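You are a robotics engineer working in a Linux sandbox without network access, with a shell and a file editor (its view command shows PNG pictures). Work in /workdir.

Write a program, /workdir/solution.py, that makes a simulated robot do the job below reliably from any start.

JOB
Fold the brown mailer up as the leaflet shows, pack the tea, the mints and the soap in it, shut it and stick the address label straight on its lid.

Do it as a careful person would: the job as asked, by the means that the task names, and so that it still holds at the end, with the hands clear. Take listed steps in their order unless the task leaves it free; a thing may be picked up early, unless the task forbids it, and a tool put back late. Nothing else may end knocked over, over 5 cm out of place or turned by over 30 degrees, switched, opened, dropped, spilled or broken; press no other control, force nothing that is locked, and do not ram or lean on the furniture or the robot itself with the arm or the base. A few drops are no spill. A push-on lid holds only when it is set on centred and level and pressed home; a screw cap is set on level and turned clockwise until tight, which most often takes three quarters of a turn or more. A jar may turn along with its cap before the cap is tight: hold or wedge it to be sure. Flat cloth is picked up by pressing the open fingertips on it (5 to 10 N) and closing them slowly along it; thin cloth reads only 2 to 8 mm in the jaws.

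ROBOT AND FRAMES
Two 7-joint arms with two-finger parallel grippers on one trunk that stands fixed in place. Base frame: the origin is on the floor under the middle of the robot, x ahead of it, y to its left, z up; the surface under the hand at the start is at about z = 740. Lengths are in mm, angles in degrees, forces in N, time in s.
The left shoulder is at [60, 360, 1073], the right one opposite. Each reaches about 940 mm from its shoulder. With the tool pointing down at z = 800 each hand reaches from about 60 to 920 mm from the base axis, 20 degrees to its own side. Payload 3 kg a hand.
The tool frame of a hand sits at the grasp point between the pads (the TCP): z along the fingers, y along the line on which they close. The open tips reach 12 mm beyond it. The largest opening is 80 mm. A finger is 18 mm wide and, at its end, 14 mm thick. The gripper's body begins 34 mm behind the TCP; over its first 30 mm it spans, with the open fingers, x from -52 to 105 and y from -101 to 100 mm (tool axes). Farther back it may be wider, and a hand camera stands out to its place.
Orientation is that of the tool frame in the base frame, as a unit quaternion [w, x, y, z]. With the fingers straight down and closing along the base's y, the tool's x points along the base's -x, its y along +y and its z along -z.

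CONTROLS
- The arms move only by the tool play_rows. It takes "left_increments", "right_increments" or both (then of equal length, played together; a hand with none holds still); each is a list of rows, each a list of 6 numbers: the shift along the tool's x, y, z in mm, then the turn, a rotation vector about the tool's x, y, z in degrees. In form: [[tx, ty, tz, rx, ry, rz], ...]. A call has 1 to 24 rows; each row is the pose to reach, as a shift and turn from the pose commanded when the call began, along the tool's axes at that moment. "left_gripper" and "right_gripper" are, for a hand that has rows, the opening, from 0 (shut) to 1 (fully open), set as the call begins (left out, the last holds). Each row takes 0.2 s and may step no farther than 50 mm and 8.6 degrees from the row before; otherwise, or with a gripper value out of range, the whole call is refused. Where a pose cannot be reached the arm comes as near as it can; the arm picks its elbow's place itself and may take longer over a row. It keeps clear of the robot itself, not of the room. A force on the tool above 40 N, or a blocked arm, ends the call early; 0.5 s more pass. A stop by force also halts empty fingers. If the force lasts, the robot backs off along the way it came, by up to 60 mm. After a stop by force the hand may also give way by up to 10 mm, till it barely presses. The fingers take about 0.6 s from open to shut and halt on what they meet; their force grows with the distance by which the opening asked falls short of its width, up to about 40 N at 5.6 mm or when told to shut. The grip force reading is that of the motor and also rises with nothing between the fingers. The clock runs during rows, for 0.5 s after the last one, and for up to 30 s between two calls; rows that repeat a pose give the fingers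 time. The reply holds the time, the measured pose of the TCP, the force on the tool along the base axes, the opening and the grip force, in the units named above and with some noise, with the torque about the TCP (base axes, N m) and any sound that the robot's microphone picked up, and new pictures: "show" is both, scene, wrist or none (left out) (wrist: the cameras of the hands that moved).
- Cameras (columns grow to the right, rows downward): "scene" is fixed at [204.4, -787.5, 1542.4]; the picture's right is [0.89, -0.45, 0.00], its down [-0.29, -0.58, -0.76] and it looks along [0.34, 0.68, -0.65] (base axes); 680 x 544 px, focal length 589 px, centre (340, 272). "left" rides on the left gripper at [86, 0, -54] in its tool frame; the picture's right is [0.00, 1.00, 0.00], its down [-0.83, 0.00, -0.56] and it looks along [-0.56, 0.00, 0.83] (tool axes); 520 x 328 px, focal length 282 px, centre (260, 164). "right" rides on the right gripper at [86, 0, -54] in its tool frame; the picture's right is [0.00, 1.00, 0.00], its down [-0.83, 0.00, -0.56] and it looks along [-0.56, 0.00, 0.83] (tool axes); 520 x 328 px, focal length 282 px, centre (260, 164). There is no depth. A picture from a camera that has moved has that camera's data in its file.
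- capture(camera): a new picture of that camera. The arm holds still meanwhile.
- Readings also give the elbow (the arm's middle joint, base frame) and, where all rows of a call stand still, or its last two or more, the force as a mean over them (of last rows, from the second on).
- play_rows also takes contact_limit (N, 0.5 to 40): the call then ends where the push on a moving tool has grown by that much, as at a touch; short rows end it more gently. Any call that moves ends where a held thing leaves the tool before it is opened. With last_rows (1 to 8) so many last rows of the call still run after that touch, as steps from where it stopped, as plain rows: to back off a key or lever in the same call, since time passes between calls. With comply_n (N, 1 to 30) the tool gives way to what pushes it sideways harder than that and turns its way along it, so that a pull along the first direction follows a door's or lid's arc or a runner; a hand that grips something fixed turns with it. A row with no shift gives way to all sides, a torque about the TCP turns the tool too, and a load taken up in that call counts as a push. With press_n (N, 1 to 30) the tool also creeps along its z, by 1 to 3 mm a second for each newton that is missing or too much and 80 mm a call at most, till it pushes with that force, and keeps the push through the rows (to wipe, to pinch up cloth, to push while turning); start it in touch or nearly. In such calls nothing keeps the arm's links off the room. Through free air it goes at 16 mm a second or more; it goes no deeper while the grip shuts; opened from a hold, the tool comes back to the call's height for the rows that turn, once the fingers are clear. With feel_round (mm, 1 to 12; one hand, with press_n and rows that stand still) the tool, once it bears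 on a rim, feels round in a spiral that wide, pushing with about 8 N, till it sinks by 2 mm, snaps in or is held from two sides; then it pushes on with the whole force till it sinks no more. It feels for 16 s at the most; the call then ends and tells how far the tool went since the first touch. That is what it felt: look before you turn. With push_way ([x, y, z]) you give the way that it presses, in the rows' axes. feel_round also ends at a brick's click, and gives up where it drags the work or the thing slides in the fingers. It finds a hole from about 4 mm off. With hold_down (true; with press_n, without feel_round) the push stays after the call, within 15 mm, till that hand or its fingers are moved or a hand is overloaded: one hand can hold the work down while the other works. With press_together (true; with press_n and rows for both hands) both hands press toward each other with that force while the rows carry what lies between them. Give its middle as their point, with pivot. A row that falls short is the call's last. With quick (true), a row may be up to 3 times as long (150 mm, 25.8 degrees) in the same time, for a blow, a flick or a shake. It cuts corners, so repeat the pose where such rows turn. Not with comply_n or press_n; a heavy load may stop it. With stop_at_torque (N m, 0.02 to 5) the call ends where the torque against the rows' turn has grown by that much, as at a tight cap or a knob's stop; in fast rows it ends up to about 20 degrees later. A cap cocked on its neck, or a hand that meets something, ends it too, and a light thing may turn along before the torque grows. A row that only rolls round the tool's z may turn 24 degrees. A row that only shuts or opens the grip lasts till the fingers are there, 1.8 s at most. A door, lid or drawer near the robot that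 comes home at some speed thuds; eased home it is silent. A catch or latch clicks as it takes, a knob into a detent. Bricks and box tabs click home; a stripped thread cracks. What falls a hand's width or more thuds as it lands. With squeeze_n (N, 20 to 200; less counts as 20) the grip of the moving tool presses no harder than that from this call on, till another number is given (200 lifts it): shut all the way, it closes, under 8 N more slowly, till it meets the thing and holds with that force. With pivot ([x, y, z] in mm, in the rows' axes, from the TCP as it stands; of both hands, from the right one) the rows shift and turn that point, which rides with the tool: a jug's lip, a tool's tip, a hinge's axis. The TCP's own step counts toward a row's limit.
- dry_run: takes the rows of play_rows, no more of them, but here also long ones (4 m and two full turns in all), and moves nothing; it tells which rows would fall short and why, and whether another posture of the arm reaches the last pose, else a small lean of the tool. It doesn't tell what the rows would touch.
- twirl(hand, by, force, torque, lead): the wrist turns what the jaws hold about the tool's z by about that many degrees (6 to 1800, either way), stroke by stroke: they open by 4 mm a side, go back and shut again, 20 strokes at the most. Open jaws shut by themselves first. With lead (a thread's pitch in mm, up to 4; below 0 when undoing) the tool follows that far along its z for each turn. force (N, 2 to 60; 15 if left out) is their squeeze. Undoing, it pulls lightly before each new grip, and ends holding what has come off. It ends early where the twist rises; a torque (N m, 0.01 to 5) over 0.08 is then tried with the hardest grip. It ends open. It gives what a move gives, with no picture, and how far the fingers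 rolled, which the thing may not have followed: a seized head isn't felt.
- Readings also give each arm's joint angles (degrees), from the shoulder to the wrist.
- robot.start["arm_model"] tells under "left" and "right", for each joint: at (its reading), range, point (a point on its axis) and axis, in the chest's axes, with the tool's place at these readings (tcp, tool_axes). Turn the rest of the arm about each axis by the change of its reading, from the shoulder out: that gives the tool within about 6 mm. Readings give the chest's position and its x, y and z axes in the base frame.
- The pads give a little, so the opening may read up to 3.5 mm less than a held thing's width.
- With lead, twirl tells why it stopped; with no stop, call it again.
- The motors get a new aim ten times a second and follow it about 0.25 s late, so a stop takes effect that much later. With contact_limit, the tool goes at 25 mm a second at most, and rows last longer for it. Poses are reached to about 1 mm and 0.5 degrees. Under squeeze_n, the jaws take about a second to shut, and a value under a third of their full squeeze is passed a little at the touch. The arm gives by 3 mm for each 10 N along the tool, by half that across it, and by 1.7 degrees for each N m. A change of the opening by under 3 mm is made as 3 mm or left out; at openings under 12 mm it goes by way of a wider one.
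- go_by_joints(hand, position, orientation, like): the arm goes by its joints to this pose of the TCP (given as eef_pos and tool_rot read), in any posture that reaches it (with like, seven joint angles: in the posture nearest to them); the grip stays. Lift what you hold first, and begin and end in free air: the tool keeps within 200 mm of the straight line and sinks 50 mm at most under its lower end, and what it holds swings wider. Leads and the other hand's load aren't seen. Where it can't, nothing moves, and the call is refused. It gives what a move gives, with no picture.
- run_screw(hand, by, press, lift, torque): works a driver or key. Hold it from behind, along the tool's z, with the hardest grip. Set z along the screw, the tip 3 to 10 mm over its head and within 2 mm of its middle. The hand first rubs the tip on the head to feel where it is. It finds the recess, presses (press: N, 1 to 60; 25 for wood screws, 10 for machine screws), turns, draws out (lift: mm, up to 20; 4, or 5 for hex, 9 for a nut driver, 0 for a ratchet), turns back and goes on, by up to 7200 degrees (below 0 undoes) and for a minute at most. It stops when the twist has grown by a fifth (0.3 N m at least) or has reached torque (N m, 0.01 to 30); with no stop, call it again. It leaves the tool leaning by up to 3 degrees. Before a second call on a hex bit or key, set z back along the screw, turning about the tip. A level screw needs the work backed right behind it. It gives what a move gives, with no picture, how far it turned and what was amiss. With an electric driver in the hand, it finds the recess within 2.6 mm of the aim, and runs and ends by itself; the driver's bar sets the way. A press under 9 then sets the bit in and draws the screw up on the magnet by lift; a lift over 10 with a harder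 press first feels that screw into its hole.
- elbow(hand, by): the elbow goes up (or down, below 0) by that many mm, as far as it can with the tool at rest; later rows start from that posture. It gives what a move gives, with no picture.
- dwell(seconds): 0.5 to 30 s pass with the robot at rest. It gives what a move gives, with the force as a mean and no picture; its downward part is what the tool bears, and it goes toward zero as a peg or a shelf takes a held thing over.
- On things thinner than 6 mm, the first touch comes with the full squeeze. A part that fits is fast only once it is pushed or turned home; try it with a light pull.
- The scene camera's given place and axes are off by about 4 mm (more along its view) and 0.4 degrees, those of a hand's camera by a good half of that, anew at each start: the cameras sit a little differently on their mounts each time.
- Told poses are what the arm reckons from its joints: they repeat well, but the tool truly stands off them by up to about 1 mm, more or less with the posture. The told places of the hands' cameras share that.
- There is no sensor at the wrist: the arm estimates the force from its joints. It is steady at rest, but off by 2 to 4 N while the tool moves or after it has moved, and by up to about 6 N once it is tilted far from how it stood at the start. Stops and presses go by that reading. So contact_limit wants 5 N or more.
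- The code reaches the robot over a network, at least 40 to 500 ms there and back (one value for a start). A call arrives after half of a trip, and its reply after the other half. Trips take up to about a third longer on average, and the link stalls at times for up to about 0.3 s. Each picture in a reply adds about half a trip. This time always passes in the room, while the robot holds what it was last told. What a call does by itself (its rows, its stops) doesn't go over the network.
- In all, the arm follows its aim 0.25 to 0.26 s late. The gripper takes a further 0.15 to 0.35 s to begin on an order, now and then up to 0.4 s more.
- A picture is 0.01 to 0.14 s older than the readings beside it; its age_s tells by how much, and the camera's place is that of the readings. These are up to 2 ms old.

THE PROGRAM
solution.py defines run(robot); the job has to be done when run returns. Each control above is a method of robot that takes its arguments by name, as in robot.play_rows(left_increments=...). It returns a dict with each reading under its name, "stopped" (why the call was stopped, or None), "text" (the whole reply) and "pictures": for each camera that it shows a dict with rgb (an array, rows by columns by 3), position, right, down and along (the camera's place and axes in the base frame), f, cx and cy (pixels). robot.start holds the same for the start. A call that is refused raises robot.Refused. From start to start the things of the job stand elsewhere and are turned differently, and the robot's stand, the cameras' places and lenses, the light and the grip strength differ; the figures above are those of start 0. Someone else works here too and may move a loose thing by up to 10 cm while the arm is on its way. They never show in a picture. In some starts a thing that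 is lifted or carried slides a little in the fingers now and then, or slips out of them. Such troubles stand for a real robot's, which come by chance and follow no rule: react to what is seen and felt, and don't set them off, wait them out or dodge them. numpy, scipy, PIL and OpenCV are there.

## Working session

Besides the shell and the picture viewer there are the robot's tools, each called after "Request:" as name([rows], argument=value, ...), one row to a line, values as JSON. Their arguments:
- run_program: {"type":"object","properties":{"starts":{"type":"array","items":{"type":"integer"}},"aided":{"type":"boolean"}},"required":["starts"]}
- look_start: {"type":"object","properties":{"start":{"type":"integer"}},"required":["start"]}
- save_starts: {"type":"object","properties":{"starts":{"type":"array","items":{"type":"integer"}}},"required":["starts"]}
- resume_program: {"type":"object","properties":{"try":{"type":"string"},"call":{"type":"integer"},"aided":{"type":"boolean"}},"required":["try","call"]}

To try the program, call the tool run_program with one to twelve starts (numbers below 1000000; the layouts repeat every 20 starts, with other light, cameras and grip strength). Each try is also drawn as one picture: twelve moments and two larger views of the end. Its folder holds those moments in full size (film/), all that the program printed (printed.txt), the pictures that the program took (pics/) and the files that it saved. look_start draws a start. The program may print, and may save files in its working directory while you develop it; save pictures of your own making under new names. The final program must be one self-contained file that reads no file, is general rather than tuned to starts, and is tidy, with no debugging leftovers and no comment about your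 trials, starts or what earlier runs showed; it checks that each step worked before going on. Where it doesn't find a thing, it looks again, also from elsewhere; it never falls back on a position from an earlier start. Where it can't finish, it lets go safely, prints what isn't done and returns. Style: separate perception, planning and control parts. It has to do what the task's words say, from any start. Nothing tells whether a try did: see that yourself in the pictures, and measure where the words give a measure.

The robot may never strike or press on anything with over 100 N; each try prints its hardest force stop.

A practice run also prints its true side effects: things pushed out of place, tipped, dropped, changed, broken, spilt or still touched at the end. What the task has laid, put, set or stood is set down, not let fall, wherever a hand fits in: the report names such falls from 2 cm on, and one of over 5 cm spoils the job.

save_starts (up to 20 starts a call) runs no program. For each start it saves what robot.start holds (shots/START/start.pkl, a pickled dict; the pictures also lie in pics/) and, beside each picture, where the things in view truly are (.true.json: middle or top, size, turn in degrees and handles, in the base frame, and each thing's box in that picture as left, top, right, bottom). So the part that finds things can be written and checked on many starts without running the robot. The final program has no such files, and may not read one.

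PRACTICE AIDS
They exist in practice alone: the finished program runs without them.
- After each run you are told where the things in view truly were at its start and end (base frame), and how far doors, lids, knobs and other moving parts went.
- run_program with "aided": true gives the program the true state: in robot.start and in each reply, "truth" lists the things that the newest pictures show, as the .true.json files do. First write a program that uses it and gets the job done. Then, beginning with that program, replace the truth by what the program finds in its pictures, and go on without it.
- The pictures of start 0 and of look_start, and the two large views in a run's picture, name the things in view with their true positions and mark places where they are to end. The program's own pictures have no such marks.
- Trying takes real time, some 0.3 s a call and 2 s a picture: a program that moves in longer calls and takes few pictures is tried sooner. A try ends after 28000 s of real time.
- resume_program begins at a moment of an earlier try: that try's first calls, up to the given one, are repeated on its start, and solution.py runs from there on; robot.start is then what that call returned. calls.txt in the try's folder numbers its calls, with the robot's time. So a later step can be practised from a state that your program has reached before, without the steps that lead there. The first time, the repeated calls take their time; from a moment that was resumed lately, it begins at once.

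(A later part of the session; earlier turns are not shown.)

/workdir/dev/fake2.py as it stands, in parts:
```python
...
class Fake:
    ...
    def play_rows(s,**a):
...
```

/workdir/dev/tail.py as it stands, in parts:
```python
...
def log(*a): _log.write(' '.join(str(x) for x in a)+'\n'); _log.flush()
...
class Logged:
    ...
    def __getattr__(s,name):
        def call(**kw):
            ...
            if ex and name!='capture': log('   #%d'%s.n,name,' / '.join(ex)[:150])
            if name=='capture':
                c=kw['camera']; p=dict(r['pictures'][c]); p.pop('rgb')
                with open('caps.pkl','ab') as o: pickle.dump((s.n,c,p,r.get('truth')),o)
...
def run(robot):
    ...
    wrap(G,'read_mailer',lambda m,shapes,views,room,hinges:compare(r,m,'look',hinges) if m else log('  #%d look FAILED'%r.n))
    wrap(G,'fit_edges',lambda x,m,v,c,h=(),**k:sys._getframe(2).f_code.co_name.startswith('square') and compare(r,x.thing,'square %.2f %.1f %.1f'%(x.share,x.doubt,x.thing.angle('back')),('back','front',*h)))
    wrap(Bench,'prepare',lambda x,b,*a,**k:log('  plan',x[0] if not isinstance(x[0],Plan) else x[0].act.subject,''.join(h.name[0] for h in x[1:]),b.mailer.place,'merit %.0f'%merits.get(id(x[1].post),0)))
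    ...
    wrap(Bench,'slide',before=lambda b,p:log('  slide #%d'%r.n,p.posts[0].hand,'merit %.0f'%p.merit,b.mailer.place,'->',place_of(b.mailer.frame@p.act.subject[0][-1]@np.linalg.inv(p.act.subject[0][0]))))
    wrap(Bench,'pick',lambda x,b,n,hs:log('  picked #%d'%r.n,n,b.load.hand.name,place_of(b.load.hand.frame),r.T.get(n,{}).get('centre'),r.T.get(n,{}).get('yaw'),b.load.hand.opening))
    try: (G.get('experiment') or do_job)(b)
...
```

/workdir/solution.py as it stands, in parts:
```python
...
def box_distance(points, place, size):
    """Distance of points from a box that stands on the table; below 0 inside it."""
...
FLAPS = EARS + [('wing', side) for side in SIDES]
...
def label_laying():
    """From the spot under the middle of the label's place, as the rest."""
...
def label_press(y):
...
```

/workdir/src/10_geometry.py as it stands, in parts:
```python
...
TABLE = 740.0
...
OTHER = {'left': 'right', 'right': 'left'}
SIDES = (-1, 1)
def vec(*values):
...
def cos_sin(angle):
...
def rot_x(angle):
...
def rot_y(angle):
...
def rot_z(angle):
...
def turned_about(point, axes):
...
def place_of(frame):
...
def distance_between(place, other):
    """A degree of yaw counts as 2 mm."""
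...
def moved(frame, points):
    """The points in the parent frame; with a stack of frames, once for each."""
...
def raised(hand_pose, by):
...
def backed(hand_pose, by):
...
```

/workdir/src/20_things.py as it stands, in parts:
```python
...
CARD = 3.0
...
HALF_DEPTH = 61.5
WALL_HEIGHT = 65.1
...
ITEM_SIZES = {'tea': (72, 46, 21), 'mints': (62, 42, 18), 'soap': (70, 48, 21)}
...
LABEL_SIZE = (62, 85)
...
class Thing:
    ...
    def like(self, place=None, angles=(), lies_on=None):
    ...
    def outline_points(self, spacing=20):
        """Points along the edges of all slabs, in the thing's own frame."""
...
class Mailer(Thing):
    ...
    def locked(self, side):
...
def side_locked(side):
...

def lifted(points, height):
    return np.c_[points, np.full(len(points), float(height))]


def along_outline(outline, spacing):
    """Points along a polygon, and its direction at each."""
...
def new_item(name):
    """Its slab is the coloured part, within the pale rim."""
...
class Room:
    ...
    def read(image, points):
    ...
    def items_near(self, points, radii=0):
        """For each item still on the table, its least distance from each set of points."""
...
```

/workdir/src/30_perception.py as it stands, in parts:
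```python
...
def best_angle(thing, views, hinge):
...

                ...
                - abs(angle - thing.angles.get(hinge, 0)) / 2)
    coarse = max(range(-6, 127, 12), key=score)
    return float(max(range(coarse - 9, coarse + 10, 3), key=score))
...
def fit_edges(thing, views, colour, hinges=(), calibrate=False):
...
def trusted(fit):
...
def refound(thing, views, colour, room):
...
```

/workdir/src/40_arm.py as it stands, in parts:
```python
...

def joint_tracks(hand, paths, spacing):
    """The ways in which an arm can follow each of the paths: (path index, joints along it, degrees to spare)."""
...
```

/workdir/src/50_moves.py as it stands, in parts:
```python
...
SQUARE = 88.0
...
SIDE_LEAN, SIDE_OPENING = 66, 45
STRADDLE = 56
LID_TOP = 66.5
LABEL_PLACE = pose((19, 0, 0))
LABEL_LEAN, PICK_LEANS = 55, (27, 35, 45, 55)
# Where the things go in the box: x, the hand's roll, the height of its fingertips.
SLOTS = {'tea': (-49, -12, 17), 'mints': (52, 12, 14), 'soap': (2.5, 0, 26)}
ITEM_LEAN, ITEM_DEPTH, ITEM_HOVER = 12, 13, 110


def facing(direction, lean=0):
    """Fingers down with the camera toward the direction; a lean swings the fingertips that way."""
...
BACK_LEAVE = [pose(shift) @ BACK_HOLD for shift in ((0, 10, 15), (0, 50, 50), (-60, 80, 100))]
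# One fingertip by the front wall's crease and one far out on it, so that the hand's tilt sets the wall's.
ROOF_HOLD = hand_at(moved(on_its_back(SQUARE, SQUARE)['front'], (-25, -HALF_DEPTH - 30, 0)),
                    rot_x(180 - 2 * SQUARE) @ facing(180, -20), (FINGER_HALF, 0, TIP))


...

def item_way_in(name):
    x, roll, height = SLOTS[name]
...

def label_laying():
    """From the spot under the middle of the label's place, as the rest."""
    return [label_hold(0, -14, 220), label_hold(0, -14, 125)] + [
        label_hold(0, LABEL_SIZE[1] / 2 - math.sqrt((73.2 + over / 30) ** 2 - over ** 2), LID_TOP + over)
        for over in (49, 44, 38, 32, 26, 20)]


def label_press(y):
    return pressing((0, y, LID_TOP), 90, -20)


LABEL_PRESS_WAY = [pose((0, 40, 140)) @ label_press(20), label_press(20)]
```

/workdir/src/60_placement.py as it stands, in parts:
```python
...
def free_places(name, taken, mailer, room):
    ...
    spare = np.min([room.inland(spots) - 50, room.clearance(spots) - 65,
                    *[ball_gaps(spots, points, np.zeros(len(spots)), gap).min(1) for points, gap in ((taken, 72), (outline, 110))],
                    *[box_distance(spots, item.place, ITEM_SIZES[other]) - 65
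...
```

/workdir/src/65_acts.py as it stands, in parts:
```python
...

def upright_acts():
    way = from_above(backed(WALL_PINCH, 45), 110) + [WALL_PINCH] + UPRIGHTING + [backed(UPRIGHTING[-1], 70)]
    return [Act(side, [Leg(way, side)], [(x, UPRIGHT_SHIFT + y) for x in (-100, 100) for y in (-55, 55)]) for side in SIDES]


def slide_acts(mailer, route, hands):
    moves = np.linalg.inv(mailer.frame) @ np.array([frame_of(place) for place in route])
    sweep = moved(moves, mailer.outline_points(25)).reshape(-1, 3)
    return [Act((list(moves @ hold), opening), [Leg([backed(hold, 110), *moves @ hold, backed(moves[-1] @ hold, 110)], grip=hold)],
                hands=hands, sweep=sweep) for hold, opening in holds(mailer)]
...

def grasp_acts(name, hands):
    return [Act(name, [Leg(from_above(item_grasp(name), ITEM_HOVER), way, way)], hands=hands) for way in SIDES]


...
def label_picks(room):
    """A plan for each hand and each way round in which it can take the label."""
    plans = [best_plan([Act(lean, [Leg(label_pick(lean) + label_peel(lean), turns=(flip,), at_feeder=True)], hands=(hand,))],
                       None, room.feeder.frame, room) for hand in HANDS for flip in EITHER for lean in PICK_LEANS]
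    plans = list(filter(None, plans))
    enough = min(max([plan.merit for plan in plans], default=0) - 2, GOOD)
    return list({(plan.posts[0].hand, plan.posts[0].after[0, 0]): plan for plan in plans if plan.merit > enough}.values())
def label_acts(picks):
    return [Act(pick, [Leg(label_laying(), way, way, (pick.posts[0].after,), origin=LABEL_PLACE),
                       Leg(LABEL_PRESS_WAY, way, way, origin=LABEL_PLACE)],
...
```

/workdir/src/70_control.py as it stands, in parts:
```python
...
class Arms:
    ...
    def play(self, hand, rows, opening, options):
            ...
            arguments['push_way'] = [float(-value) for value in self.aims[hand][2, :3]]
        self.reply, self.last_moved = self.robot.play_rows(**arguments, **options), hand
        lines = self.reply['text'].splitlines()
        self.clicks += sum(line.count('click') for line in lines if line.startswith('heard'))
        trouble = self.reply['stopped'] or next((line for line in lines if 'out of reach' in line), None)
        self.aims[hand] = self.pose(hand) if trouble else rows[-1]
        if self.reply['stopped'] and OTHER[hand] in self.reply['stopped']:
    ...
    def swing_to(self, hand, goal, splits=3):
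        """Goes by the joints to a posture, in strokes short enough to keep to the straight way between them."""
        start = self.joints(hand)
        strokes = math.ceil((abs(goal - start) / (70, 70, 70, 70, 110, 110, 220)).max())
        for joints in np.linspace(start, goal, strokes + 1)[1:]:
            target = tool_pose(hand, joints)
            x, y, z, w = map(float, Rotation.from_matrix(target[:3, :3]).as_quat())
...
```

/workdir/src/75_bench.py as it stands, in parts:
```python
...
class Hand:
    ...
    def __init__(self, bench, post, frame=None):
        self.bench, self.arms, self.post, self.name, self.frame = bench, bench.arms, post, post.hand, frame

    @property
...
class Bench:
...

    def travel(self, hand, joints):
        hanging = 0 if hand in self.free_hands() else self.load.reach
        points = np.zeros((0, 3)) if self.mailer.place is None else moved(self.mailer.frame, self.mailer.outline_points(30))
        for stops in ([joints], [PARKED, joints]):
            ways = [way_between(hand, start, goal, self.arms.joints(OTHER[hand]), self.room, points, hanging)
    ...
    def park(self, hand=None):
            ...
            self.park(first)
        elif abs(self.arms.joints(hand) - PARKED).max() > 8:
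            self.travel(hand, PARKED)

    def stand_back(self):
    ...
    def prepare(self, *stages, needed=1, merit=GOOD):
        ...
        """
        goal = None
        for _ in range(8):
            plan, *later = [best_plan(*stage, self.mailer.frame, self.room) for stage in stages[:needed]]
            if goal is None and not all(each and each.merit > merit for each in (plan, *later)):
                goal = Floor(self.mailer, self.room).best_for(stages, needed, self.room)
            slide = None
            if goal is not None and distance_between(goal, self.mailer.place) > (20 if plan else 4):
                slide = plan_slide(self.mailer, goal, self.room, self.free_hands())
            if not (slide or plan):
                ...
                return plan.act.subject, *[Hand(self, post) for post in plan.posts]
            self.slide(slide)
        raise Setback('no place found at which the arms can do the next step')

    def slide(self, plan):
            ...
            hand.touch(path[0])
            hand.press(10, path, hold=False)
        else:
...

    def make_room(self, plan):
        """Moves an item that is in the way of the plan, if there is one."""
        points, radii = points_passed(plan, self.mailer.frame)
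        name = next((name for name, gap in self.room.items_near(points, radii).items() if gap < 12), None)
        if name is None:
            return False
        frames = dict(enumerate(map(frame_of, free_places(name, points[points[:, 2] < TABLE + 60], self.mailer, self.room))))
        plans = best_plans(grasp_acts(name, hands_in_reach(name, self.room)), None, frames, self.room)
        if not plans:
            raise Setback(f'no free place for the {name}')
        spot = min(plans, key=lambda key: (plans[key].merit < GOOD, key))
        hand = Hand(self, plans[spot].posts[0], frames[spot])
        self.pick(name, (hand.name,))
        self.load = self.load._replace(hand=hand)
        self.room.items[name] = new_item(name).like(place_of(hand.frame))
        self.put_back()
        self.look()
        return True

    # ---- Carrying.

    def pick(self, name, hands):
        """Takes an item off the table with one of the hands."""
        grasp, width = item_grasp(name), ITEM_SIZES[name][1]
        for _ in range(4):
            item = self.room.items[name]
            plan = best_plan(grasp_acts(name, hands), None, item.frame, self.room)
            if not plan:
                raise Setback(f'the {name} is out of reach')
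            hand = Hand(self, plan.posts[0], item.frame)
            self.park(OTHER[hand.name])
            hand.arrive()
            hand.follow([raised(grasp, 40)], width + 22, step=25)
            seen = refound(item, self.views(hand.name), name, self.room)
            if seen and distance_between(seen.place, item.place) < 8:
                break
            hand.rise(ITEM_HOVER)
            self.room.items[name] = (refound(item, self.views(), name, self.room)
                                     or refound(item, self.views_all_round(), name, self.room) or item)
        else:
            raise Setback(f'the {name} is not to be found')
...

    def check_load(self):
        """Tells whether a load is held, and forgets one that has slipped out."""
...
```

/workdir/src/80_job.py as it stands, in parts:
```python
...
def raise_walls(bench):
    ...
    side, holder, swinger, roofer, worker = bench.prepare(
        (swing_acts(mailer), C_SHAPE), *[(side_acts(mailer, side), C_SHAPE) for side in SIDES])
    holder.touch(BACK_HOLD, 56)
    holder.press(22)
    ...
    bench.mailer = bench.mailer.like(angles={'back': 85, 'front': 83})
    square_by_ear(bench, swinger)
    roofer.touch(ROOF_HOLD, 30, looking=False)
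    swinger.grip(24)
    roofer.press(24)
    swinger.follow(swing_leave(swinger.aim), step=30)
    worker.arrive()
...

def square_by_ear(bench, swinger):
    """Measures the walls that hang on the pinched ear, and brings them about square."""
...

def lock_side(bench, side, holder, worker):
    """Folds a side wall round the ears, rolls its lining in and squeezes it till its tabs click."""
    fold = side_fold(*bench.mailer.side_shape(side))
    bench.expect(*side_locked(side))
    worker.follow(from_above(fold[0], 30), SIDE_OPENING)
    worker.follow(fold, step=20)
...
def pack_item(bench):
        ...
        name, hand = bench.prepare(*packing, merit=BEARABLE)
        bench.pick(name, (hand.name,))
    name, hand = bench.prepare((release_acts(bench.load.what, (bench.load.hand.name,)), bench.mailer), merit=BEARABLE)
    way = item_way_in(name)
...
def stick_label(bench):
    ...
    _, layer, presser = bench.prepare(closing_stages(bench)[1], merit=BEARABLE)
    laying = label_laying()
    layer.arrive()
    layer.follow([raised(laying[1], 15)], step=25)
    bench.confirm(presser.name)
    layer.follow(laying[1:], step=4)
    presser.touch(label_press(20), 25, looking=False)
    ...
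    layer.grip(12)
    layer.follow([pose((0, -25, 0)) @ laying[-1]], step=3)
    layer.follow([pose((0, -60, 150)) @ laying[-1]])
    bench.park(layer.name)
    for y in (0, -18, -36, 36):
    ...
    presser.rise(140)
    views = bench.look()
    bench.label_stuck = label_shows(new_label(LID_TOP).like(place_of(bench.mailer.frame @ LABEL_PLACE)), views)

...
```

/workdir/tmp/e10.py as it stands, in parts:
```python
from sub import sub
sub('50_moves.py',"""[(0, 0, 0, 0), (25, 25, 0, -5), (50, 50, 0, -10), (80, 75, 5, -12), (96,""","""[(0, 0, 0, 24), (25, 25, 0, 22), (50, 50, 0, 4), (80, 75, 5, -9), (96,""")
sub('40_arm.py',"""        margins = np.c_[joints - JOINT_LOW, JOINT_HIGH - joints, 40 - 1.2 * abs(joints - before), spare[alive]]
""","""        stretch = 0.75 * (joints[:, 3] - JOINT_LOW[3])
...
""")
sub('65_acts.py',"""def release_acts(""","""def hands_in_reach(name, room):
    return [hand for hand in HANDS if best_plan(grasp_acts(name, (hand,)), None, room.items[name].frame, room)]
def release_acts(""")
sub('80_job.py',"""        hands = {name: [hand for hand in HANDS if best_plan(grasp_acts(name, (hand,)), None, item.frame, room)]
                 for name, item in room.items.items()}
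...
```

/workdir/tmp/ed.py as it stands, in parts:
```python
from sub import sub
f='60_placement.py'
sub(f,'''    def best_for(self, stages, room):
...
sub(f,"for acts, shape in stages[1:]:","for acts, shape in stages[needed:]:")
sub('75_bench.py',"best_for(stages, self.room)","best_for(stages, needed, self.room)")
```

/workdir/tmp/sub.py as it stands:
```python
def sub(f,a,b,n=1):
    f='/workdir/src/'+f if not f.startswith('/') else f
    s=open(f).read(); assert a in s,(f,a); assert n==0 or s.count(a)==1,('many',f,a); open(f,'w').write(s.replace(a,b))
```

```bash
cd /workdir/tmp && cat > e13.py <<'E'
from sub import sub
M,A,C,B,J,P,T='50_moves.py','65_acts.py','70_control.py','75_bench.py','80_job.py','30_perception.py','20_things.py'
# roof
sub(M,'''# One fingertip by the front wall's crease and one far out on it, so that the hand's tilt sets the wall's.
ROOF_HOLD = hand_at(moved(on_its_back(SQUARE, SQUARE)['front'], (-25, -HALF_DEPTH - 30, 0)),
                    rot_x(180 - 2 * SQUARE) @ facing(180, -20), (FINGER_HALF, 0, TIP))
''','''

def roof_hold(back=SQUARE):
    """One fingertip by the front wall's crease and one far out on it, so that the hand's tilt sets the wall's."""
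    middle = moved(on_its_back(back, min(2 * SQUARE - back, 92))['front'], (-25, -HALF_DEPTH - 4 - ROOF_OPENING / 2, 0))
    return hand_at(middle, rot_x(180 - 2 * SQUARE) @ facing(180, -20), (FINGER_HALF, 0, TIP))
''')
sub(M,"STRADDLE = 56\n","ROOF_OPENING, STRADDLE = 44, 56\n")
sub(A,"ROOF_HOLD","roof_hold()")
sub(J,'''    square_by_ear(bench, swinger)
    roofer.touch(ROOF_HOLD, 30, looking=False)
''','''    square_by_ear(bench, swinger)
    roofer.arrive()
    square_by_ear(bench, swinger)
    roofer.touch(roof_hold(read_walls(bench)[0]), ROOF_OPENING, looking=False)
''')
s=open('/workdir/src/'+J).read(); a=s.index('def square_by_ear'); b=s.index('def lock_side')
s=s[:a]+'''def read_walls(bench, *hinges):
    """Measures the back and front wall while a hand holds them up."""
    fit = fit_edges(bench.mailer, bench.views(), 'card', ['back', 'front', *hinges])
    if not trusted(fit) or min(fit.thing.wall_angles) < 60:
        raise Setback('the walls do not stand')
    bench.mailer = fit.thing
    return fit.thing.wall_angles


def square_by_ear(bench, swinger):
    """Brings the walls that hang on the pinched ear about square."""
    back, front = read_walls(bench)
    shift = ear_pinch(SQUARE, SQUARE, 0)[:3, 3] - ear_pinch(back, max(front, 78), 0)[:3, 3]
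    if np.linalg.norm(shift) > 2:
        swinger.feel([pose(shift) @ swinger.aim], 2, 18)
        bench.mailer = bench.mailer.like(angles=dict.fromkeys(('back', 'front'), SQUARE))


def square_by_roof(bench, roofer, side):
    """A side wall jams on the table if the base leans back, and its lining on the ears if the base leans forward."""
    for _ in range(4):
        short = SQUARE - read_walls(bench, ('wall', side))[0]
        if abs(short) < 0.8:
            return
        roofer.press(24, [pose((0, 2 * HALF_DEPTH * math.radians(short), 0)) @ roofer.aim] * 4)
        bench.mailer = bench.mailer.like(angles=dict.fromkeys(('back', 'front'), SQUARE))


'''+s[b:]; open('/workdir/src/'+J,'w').write(s)
sub(B,'''        self.bench, self.arms, self.post, self.name, self.frame = bench, bench.arms, post, post.hand, frame
''','''        self.bench, self.arms, self.post, self.name, self.frame = bench, bench.arms, post, post.hand, frame
''')
sub(B,'''    def travel(self, hand, joints):
''','''    def travel(self, hand, joints):
        if abs(self.arms.joints(hand) - joints).max() < 8 and np.allclose(self.arms.pose(hand), tool_pose(hand, joints), atol=10):
            return
''')
sub(B,'''        elif abs(self.arms.joints(hand) - PARKED).max() > 8:
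            self.travel''','''        else:
            self.travel''')
# recovery shapes
sub(T,'''def lifted(''','''def side_sprung(side):
    """How a side wall comes back when it was rolled in but not locked."""
    return {('wall', side): 50, ('rim', side): 40, ('lining', side): 66}


def lifted(''')
sub(J,"    bench.expect(*side_locked(side))\n","    bench.expect(*side_locked(side), shapes=[shape.like(angles=side_sprung(side)) for shape in (bench.mailer, *bench.shapes[-1:])])\n")
sub(P,"range(-6, 127, 12)","range(-6, 91, 12)")
# strokes
sub('40_arm.py','''def joint_tracks(''','''def strokes_between(start, goal):
    """Postures on the straight way to the goal, so near each other that the robot keeps to that way."""
    tool = link_frames(np.linspace(start, goal, 9))[:, 7, :, 3]
    bulge = np.linalg.norm(tool - np.linspace(tool[0], tool[-1], 9), axis=1).max()
    sag = tool[[0, -1], 2].min() - tool[:, 2].min()
    if bulge < 100 and sag < 25 and (abs(goal - start) < (70, 70, 70, 70, 110, 110, 220)).all():
        return [goal]
    return strokes_between(start, (start + goal) / 2) + strokes_between((start + goal) / 2, goal)


def joint_tracks(''')
sub(C,'''        """Goes by the joints to a posture, in strokes short enough to keep to the straight way between them."""
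        start = self.joints(hand)
        strokes = math.ceil((abs(goal - start) / (70, 70, 70, 70, 110, 110, 220)).max())
        for joints in np.linspace(start, goal, strokes + 1)[1:]:
''','''        """Goes by the joints to a posture."""
        for joints in strokes_between(self.joints(hand), goal):
''')
sub(C,'''        self.reply, self.last_moved = self.robot.play_rows(**arguments, **options), hand
''','''        try:
            self.reply, self.last_moved = self.robot.play_rows(**arguments, **options), hand
        except self.robot.Refused as refusal:
            return str(refusal)
''')
# label
sub(M,"LABEL_LEAN, PICK_LEANS = 55, (27, 35, 45, 55)\n","LABEL_LEAN, PICK_LEANS = 55, (35, 45, 55)\n# Turned about its pads, the hand has the same hold on the label but comes from aside.\nSWIVEL = turned_about(vec(0, 0, 7), rot_y(45))\n")
sub(A,'''    plans = [best_plan([Act(lean, [Leg(label_pick(lean) + label_peel(lean), turns=(flip,), at_feeder=True)], hands=(hand,))],
                       None, room.feeder.frame, room) for hand in HANDS for flip in EITHER for lean in PICK_LEANS]
    plans = list(filter(None, plans))
''','''    plans = []
    for swivel in (AS_IS, SWIVEL):
        if not any(plan.merit > GOOD for plan in plans):
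            acts = [Act(lean, [Leg(label_pick(lean) + label_peel(lean), turns=(flip @ swivel,), at_feeder=True)], hands=(hand,))
                    for hand in HANDS for flip in EITHER for lean in PICK_LEANS]
            plans += filter(None, [best_plan([act], None, room.feeder.frame, room) for act in acts])
''')
sub(J,'''    views = bench.look()
    bench.label_stuck''','''    views = bench.views(presser.name) + bench.look()
    bench.label_stuck''')
# grasps
sub(M,'''def item_way_in(''','''def item_span(name, turn):
    """What the jaws read on an item and how far they are opened for it, with the hand at this turn."""
    span = ITEM_SIZES[name][turn in ACROSS]
    return span, min(span + 22, 80)


def item_way_in(''')
sub(M,"ITEM_LEAN, ITEM_DEPTH, ITEM_HOVER = 12, 13, 110\n","ITEM_LEAN, ITEM_DEPTH, ITEM_HOVER = 12, 13, 110\n# The turns of a hand that takes an item across its width, as it goes in the box, or by its ends.\nACROSS, BY_ENDS = (0, 180), (90, 270)\n")
sub(A,'''def grasp_acts(name, hands):
    return [Act(name, [Leg(from_above(item_grasp(name), ITEM_HOVER), way, way)], hands=hands) for way in SIDES]
''','''def grasp_acts(name, hands, turns=ACROSS):
    return [Act(turn, [Leg(from_above(item_grasp(name), ITEM_HOVER), origin=pose(axes=rot_z(turn)))], hands=hands) for turn in turns]


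def plan_grasp(name, hands, turns, mailer, room):
    """A plan by which a hand gets at the item past the mailer and the other items, or None."""
    frame, outline = room.items[name].frame, mailer.outline_points(10)
    standing = moved(mailer.frame, outline[outline[:, 2] > 10])

    def clear(turn):
        grasp, reach = frame @ pose(axes=rot_z(turn)) @ item_grasp(name), item_span(name, turn)[1] / 2 + FINGER_THICK
        tips = moved(grasp, list(itertools.product((-FINGER_HALF, 0, FINGER_HALF), (-reach, reach), [TIP])))
        return (all(gap > 6 for other, gap in room.items_near(tips).items() if other != name)
                and ball_gaps(hand_balls(grasp), standing, RADII[ON_HAND], 0).min(initial=99) > 4)
    return best_plan(grasp_acts(name, hands, filter(clear, turns)), None, frame, room)
''')
sub(A,'''def upright_acts():
    way = from_above(backed(WALL_PINCH, 45), 110) + [WALL_PINCH] + UPRIGHTING + [backed(UPRIGHTING[-1], 70)]
    return [Act(side, [Leg(way, side)], [(x, UPRIGHT_SHIFT + y) for x in (-100, 100) for y in (-55, 55)]) for side in SIDES]
''','''def elbow_room(outline):
    """Points on the table round what stands up; no hand gets at an item that lies nearer than these."""
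    ring = 75 * np.array([cos_sin(angle) for angle in range(0, 360, 45)])
    return lifted((outline[outline[:, 2] > 30, None, :2] + ring).reshape(-1, 2), CARD)


def upright_acts():
    way = from_above(backed(WALL_PINCH, 45), 110) + [WALL_PINCH] + UPRIGHTING + [backed(UPRIGHTING[-1], 70)]
    base = MAILER.parts['base'].outline + (0, UPRIGHT_SHIFT)
    return [Act(side, [Leg(way, side)], base, sweep=elbow_room(lifted(along_outline(base, 30)[0], WALL_HEIGHT))) for side in SIDES]
''')
sub(A,'''    sweep = moved(moves, mailer.outline_points(25)).reshape(-1, 3)
''','''    outlines = moved(moves, mailer.outline_points(25))
    sweep = np.vstack([*outlines, elbow_room(outlines[-1])])
''')
s=open('/workdir/src/'+B).read(); a=s.index('    def make_room'); b=s.index('    def check_load')
s=s[:a]+'''    def make_room(self, plan):
        """Moves an item that is in the way of the plan, if there is one."""
        points, radii = points_passed(plan, self.mailer.frame)
        name = next((name for name, gap in self.room.items_near(points, radii).items() if gap < 12), None)
        if name:
            self.set_aside(name, points[points[:, 2] < TABLE + 60])
        return name

    def set_aside(self, wanted, taken=np.zeros((0, 3))):
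        """Moves an item to a free place clear of the points taken; if no hand gets at it, a neighbour first."""
        room = self.room
        gaps = {name: math.dist(item.place[:2], room.items[wanted].place[:2]) for name, item in room.items.items()}
        for turns, name in itertools.product((ACROSS, BY_ENDS), sorted(gaps, key=gaps.get)):
            hands = [hand for hand in HANDS if gaps[name] < 110 and plan_grasp(name, (hand,), turns, self.mailer, room)]
            frames = dict(enumerate(map(frame_of, free_places(name, taken, self.mailer, room))))
            plans = best_plans(grasp_acts(name, hands, turns), None, frames, room)
            if plans:
                break
        else:
            raise Setback(f'the {wanted} cannot be moved to a free place')
        spot = min(plans, key=lambda key: (plans[key].merit < GOOD, key))
        hand = Hand(self, plans[spot].posts[0], frames[spot])
        self.pick(name, hand.name, turns)
        self.load = self.load._replace(hand=hand)
        room.items[name] = new_item(name).like(place_of(hand.frame))
        self.put_back()
        self.look()

    # ---- Carrying.

    def pick(self, name, hand_name, turns=ACROSS):
        """Takes an item off the table."""
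        grasp = item_grasp(name)
        for _ in range(4):
            item = self.room.items[name]
            plan = plan_grasp(name, (hand_name,), turns, self.mailer, self.room)
            if not plan:
                raise Setback(f'the {name} is out of reach')
            hand, (width, opening) = Hand(self, plan.posts[0], item.frame), item_span(name, plan.act.subject)
            self.park(OTHER[hand.name])
            hand.arrive()
            hand.follow([raised(grasp, 40)], opening, step=25)
'''+s[s.index("            seen = refound(item, self.views(hand.name)"):]; open('/workdir/src/'+B,'w').write(s)
sub('60_placement.py',"gap).min(1) for points, gap in","gap).min(1, initial=99)\n                      for points, gap in")
sub(J,"        bench.pick(name, (hand.name,))\n","        if not plan_grasp(name, (hand.name,), ACROSS, bench.mailer, room):\n            bench.set_aside(name)\n        bench.pick(name, hand.name)\n")
# prepare
sub(B,'''        goal = None
        for _ in range(8):
            plan, *later = [best_plan(*stage, self.mailer.frame, self.room) for stage in stages[:needed]]
            if goal is None and not all(each and each.merit > merit for each in (plan, *later)):
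                goal = Floor(self.mailer, self.room).best_for(stages, needed, self.room)
            slide = None
            if goal is not None and distance_between(goal, self.mailer.place) > (20 if plan else 4):
''','''        goal, slides = None, 0
        for _ in range(14):
            plan, *later = [best_plan(*stage, self.mailer.frame, self.room) for stage in stages[:needed]]
            good = all(each and each.merit > merit for each in (plan, *later))
            if goal is None and not good:
                goal = Floor(self.mailer, self.room).best_for(stages, needed, self.room)
            slide = None
            if goal is not None and slides < (2 if good else 8) and distance_between(goal, self.mailer.place) > (20 if plan else 4):
''')
sub(B,"            self.slide(slide)\n","            self.slide(slide)\n            slides += 1\n")
sub(B,"hand.press(10, path, hold=False)","hand.press(10 if self.mailer.shut else 22, path, hold=False)")
sub(J,'''*[(side_acts(mailer, side), C_SHAPE) for side in SIDES])
''','''*[(side_acts(mailer, side), C_SHAPE) for side in SIDES],
        merit=GOOD if max(mailer.wall_angles) < 20 else BEARABLE)
''')
sub('/workdir/dev/tail.py',"lambda x,b,n,hs:log","lambda x,b,n,*hs:log")
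sub('/workdir/dev/tail.py',"startswith('square')","startswith('read_walls')")
sub('/workdir/dev/tail.py',"            if name=='capture':\n","            if name=='go_by_joints' and abs(vec(*kw['like'])-r[kw['hand']+'_joint angles']).max()>25: log('   #%d off like'%s.n,vec(*kw['like']).round(),vec(*r[kw['hand']+'_joint angles']).round())\n            if name=='capture':\n")
E
python e13.py && cd .. && ./dv && grep -n "world\|feeder" dev/fake2.py | head; cat tmp/fkall.sh; grep -n "def world" -A14 tmp/t1[0-9].py | head -30
```

```text
5:from lays import world
38:    R,M=world(start); f=Fake(start)
42:    S.fit_edges=lambda m,*a,**k:Fit(m,99,1,0.5); S.label_shows=lambda l,v:'feeder' not in l.parts
#!/bin/bash
# runs the offline dry run on all layouts with a frozen copy of solution.py
cd /workdir; mkdir -p tmp/fk/lib; cp solution.py tmp/fk/lib/solution.py
echo ${@:-$(seq 0 19)} | tr ' ' '\n' | PYTHONPATH=/workdir/tmp/fk/lib:$PYTHONPATH OMP_NUM_THREADS=1 xargs -P2 -I{} sh -c 'nice python dev/fake2.py {} > tmp/fk/{}.txt 2>&1'
```

```bash
cd /workdir && cat tmp/lays.py | head -30; sed -n 30,70p dev/fake2.py
```

```text
import sys,time; sys.path+=['/workdir','/workdir/tmp']
from solution import *
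from truth import truth
EDGE=[373,333,177,217,327,230,267,377,223,283,180,283,232,277,225,277,383,283,383,297]
FOOT={9:((790,150),(820,-270)),0:((933,85),(877,-333)),1:((830,300),(830,-127)),3:((667,340),(743,-72)),7:((907,67),(923,-352)),11:((843,200),(837,-223)),15:((833,262),(823,-162)),16:((910,0),(893,-420)),17:((823,315),(807,-110)),18:((867,345),(917,-72)),19:((817,295),(877,-120))}
def world(s):
    T=truth(s); leaf=np.zeros(CELLS.shape[:2],np.uint8)
    if s in FOOT: a,b=map(np.array,FOOT[s]); P=np.array([a,b,b+(200,0),a+(200,0)],float)
    else: t=T['leaflet' if 'leaflet' in T else [k for k in T if 'leaf' in k][0]]; P=moved(frame_of((*t['centre'][:2],t['yaw'])),lifted(centred(t['size'][:2]),0))[:,:2]
    cv2.fillPoly(leaf,[((P-CELLS[0,0])/CELL).round().astype(np.int32)[:,::-1].copy()],1)
    table=(CELLS[...,0]>EDGE[s])&(CELLS[...,0]<EDGE[s]+740)&(CELLS[...,1]<590)&(CELLS[...,1]>-650)
    R=Room(table,leaf>0); pl=lambda t:vec(*t['centre'][:2],t['yaw'])
    lab=pl(T['address label']) if 'address label' in T else vec(360,-290,-90)
    R.feeder=new_feeder().like(place_of(frame_of(lab)@pose((0,42,0))))
    R.items={n:new_item(n).like(pl(T[n])) for n in ITEM_SIZES}
    return R,MAILER.like(pl(T['brown mailer']))
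def empty():
    return Room(CELLS[...,0]>150,CELLS[...,0]>1200)
EARSUP=dict.fromkeys(EARS,90)
def sidesup(*S): return {k:v for s in S for k,v in ((('wall',s),90),(('rim',s),80),(('lining',s),99.5))}
CSH=MAILER.like((0,0,0),{**EARSUP,'back':88,'front':88},'back')
BOX=CSH.like(angles=sidesup(-1,1)); WG=BOX.like(angles={('wing',1):90,('wing',-1):90}); UP=WG.like(lies_on='base'); SHUT=UP.like(angles={'lid':90,'tuck':90})
        for row in a[h+'_increments']:
            j=followed(s.j[h][None],as_right(h,F0@pose(row[:3],rot_vec(row[3:])))[None])[0]
            if ((j<JOINT_LOW)|(j>JOINT_HIGH)).any(): text='out of reach %s'%j.round(); break
            s.j[h]=j; s.rows+=1
            g=(ball_gaps(arm_balls('left',s.j['left']),arm_balls('right',s.j['right']))+15*np.outer(ON_HAND,ON_HAND)).min()
            if g<0: S.log('   GAP %.0f'%g,[sys._getframe(i).f_code.co_name+str(sys._getframe(i).f_lineno) for i in range(4,7)])
        return s.reply(text)
def trial(start):
    R,M=world(start); f=Fake(start)
    def survey(b): b.room,b.mailer=R,M
    Bench.survey=survey; Bench.views=lambda b,*h:[]; Bench.confirm=lambda b,h:None
    S.read_mailer=lambda shapes,*a:shapes[0]; S.refound=lambda t,*a:t; S.save_state=0; S.best_angle=lambda *a:23; S.lies_inside=lambda *a:sys._getframe(1).f_code.co_name=='pack_item'
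    S.fit_edges=lambda m,*a,**k:Fit(m,99,1,0.5); S.label_shows=lambda l,v:'feeder' not in l.parts
    if os.path.exists('/workdir/dev/fakex.py'): exec(open('/workdir/dev/fakex.py').read(),dict(globals(),f=f))
    S._log=sys.stdout; S.save_state=lambda *a:None; S.compare=lambda *a:None; S.builtins=type('B',(),{'print':lambda *a:None})
    S.run(f)
trial(int(sys.argv[1]))
```

```bash
cd /workdir && sed -i 's/vec(360,-290,-90)/vec(363,-315,-54)/' tmp/lays.py && time tmp/fkall.sh 8 3 14 2 && for i in 8 3 14 2; do echo "-- $i: $(grep -c picked tmp/fk/$i.txt) picks $(grep -c slide tmp/fk/$i.txt) slides"; grep "PRINT\|GAP\|END\|Error" tmp/fk/$i.txt | cut -c1-200 | head -8; done
```

```text
-- 8: 5 picks 5 slides
   GAP -6 ['follow1562', 'stick_label2117', 'g2240']
   GAP -30 ['follow1562', 'stick_label2117', 'g2240']
   GAP -46 ['follow1562', 'stick_label2117', 'g2240']
END #418 t=0 real=73
-- 3: 5 picks 5 slides
END #418 t=0 real=117
-- 14: 5 picks 4 slides
END #414 t=0 real=62
-- 2: 8 picks 5 slides
END #460 t=0 real=111
real	3m50.432s
user	5m45.988s
sys	0m12.422s
```

```bash
cd /workdir && sed -n 2117p solution.py; tail -12 tmp/fk/8.txt | cut -c1-160; grep "==\|pick\|slide" tmp/fk/2.txt | cut -c1-90; cat > tmp/t30.py <<'E'
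from st import *
for fl in EITHER:
  for sw in (AS_IS,SWIVEL):
    L=label_laying()[-1]@fl@sw
    box=MAILER.like((0,0,0),{**dict.fromkeys(FLAPS,90),**side_locked(1),**side_locked(-1),'back':90,'front':90,'lid':90,'tuck':90})
    g=lambda H:ball_gaps(hand_balls(H),hand_balls(label_press(20)),RADII[ON_HAND],RADII[ON_HAND])[:13].min()
    print([round(g(pose(s)@L)) for s in ((0,0,0),(0,-25,0),(0,-37,50),(0,-48,100),(0,-60,150))],(box_distance(hand_balls(L)+(19,0,TABLE),(0,0,0),(209,126,68))-RADII[ON_HAND])[:13].min())
E
cd tmp; python t30.py
```

```text
    layer.follow([pose((0, -60, 150)) @ laying[-1]])
  picked #345 soap left [630. 510. -35.] None None 45
  plan soap l [ 540.   60. -160.] merit 25
== shut_lid #356 t=0 real=71
  plan lid rl [ 540.   60. -160.] merit 15
== take_label #378 t=0 real=72
  plan 55 rl [ 540.   60. -160.] merit 14
== stick_label #387 t=0 real=72
  plan 55 rl [ 540.   60. -160.] merit 14
   GAP -6 ['follow1562', 'stick_label2117', 'g2240']
   GAP -30 ['follow1562', 'stick_label2117', 'g2240']
   GAP -46 ['follow1562', 'stick_label2117', 'g2240']
END #418 t=0 real=73
== fold_ear #0 t=0 real=0
== fold_ear #24 t=0 real=1
  slide #24 right merit 19 [358. -54. -98.] -> [420. -20. -30.]
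== fold_ear #58 t=0 real=15
== fold_ear #79 t=0 real=16
== raise_walls #104 t=0 real=16
  picked #111 tea left [476. 350. 134.] None None 45
  picked #129 mints left [364. 424. -14.] None None 45
  picked #144 soap left [ 320.  245. -113.] None None 45
  slide #151 left merit 23 [420. -20. -30.] -> [ 320.  200. -110.]
== lock_second_side #204 t=0 real=38
  picked #210 tea left [480. 510. 134.] None None 45
  picked #224 mints left [330. 510. -14.] None None 45
  slide #232 left merit 24 [ 320.  200. -110.] -> [ 340.  260. -100.]
== fold_wing #266 t=0 real=50
  slide #266 left merit 21 [ 340.  260. -100.] -> [300.  20. -90.]
== fold_wing #303 t=0 real=80
== set_upright #329 t=0 real=81
== pack_item #340 t=0 real=81
  slide #340 left merit 7 [410.  20. -90.] -> [ 420.   60. -180.]
  picked #355 tea left [750. 510. 134.] None None 45
== pack_item #366 t=0 real=109
  picked #371 mints left [690. 390. -14.] None None 45
== pack_item #383 t=0 real=109
  picked #388 soap left [ 630.  510. -113.] None None 45
== shut_lid #400 t=0 real=110
== take_label #421 t=0 real=110
== stick_label #430 t=0 real=111
[8, 29, 67, 105, 144] 25.88684295949642
[10, 25, 59, 90, 123] 6.988163046940272
[8, 29, 67, 105, 144] 25.88684295949642
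[10, 25, 59, 90, 123] 6.988163046940258
```

```bash
cd /workdir/tmp && cat > e14.py <<'E'
from sub import sub
M,A,C,B,J,P,T='50_moves.py','65_acts.py','70_control.py','75_bench.py','80_job.py','30_perception.py','20_things.py'
sub(M,'''def label_laying():
    """From the spot under the middle of the label's place, as the rest."""
    return [label_hold(0, -14, 220), label_hold(0, -14, 125)] + [
        label_hold(0, LABEL_SIZE[1] / 2 - math.sqrt((73.2 + over / 30) ** 2 - over ** 2), LID_TOP + over)
        for over in (49, 44, 38, 32, 26, 20)]


def label_press(y):
''','''def label_press(y):
    """From the spot under the middle of the label's place, as the rest."""
''')
sub(M,"LABEL_PRESS_WAY = ",'''LABEL_LAYING = [label_hold(0, -14, 220), label_hold(0, -14, 125)] + [
    label_hold(0, LABEL_SIZE[1] / 2 - math.sqrt((73.2 + over / 30) ** 2 - over ** 2), LID_TOP + over)
    for over in (49, 44, 38, 32, 26, 20)]
LABEL_LEAVE = [pose(shift) @ LABEL_LAYING[-1] for shift in ((0, -25, 0), (0, -70, 90))]
LABEL_PRESS_WAY = ''')
sub(A,"Leg(label_laying(), way, way, (pick.posts[0].after,), origin","Leg(LABEL_LAYING, way, way, (pick.posts[0].after,), LABEL_LEAVE, origin")
sub(J,"    laying = label_laying()\n","")
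sub(J,"laying[1]","LABEL_LAYING[1]"); sub(J,"laying[1:]","LABEL_LAYING[1:]")
sub(J,'''    layer.follow([pose((0, -25, 0)) @ laying[-1]], step=3)
    layer.follow([pose((0, -60, 150)) @ laying[-1]])
''','''    layer.follow(LABEL_LEAVE[:1], step=3)
    layer.follow(LABEL_LEAVE[1:])
''')
E
python e14.py; cd ..; ./dv; sed -i 's/CELLS\[...,1\]<590/CELLS[...,1]<700/' tmp/lays.py; tmp/fkall.sh 8 10; for i in 8 10; do echo "-- $i: $(grep -c picked tmp/fk/$i.txt) picks $(grep -c slide tmp/fk/$i.txt) slides"; tail -3 tmp/fk/$i.txt; grep "PRINT\|GAP\|Error" tmp/fk/$i.txt | cut -c1-200 | head -8; done
```

```text
-- 8: 5 picks 5 slides
== stick_label #391 t=0 real=74
  plan 55 rl [ 520.    0. -170.] merit 14
END #422 t=0 real=74
-- 10: 6 picks 5 slides
== stick_label #418 t=0 real=84
  plan 35 rl [ 440.  160. -170.] merit 15
END #451 t=0 real=85
```

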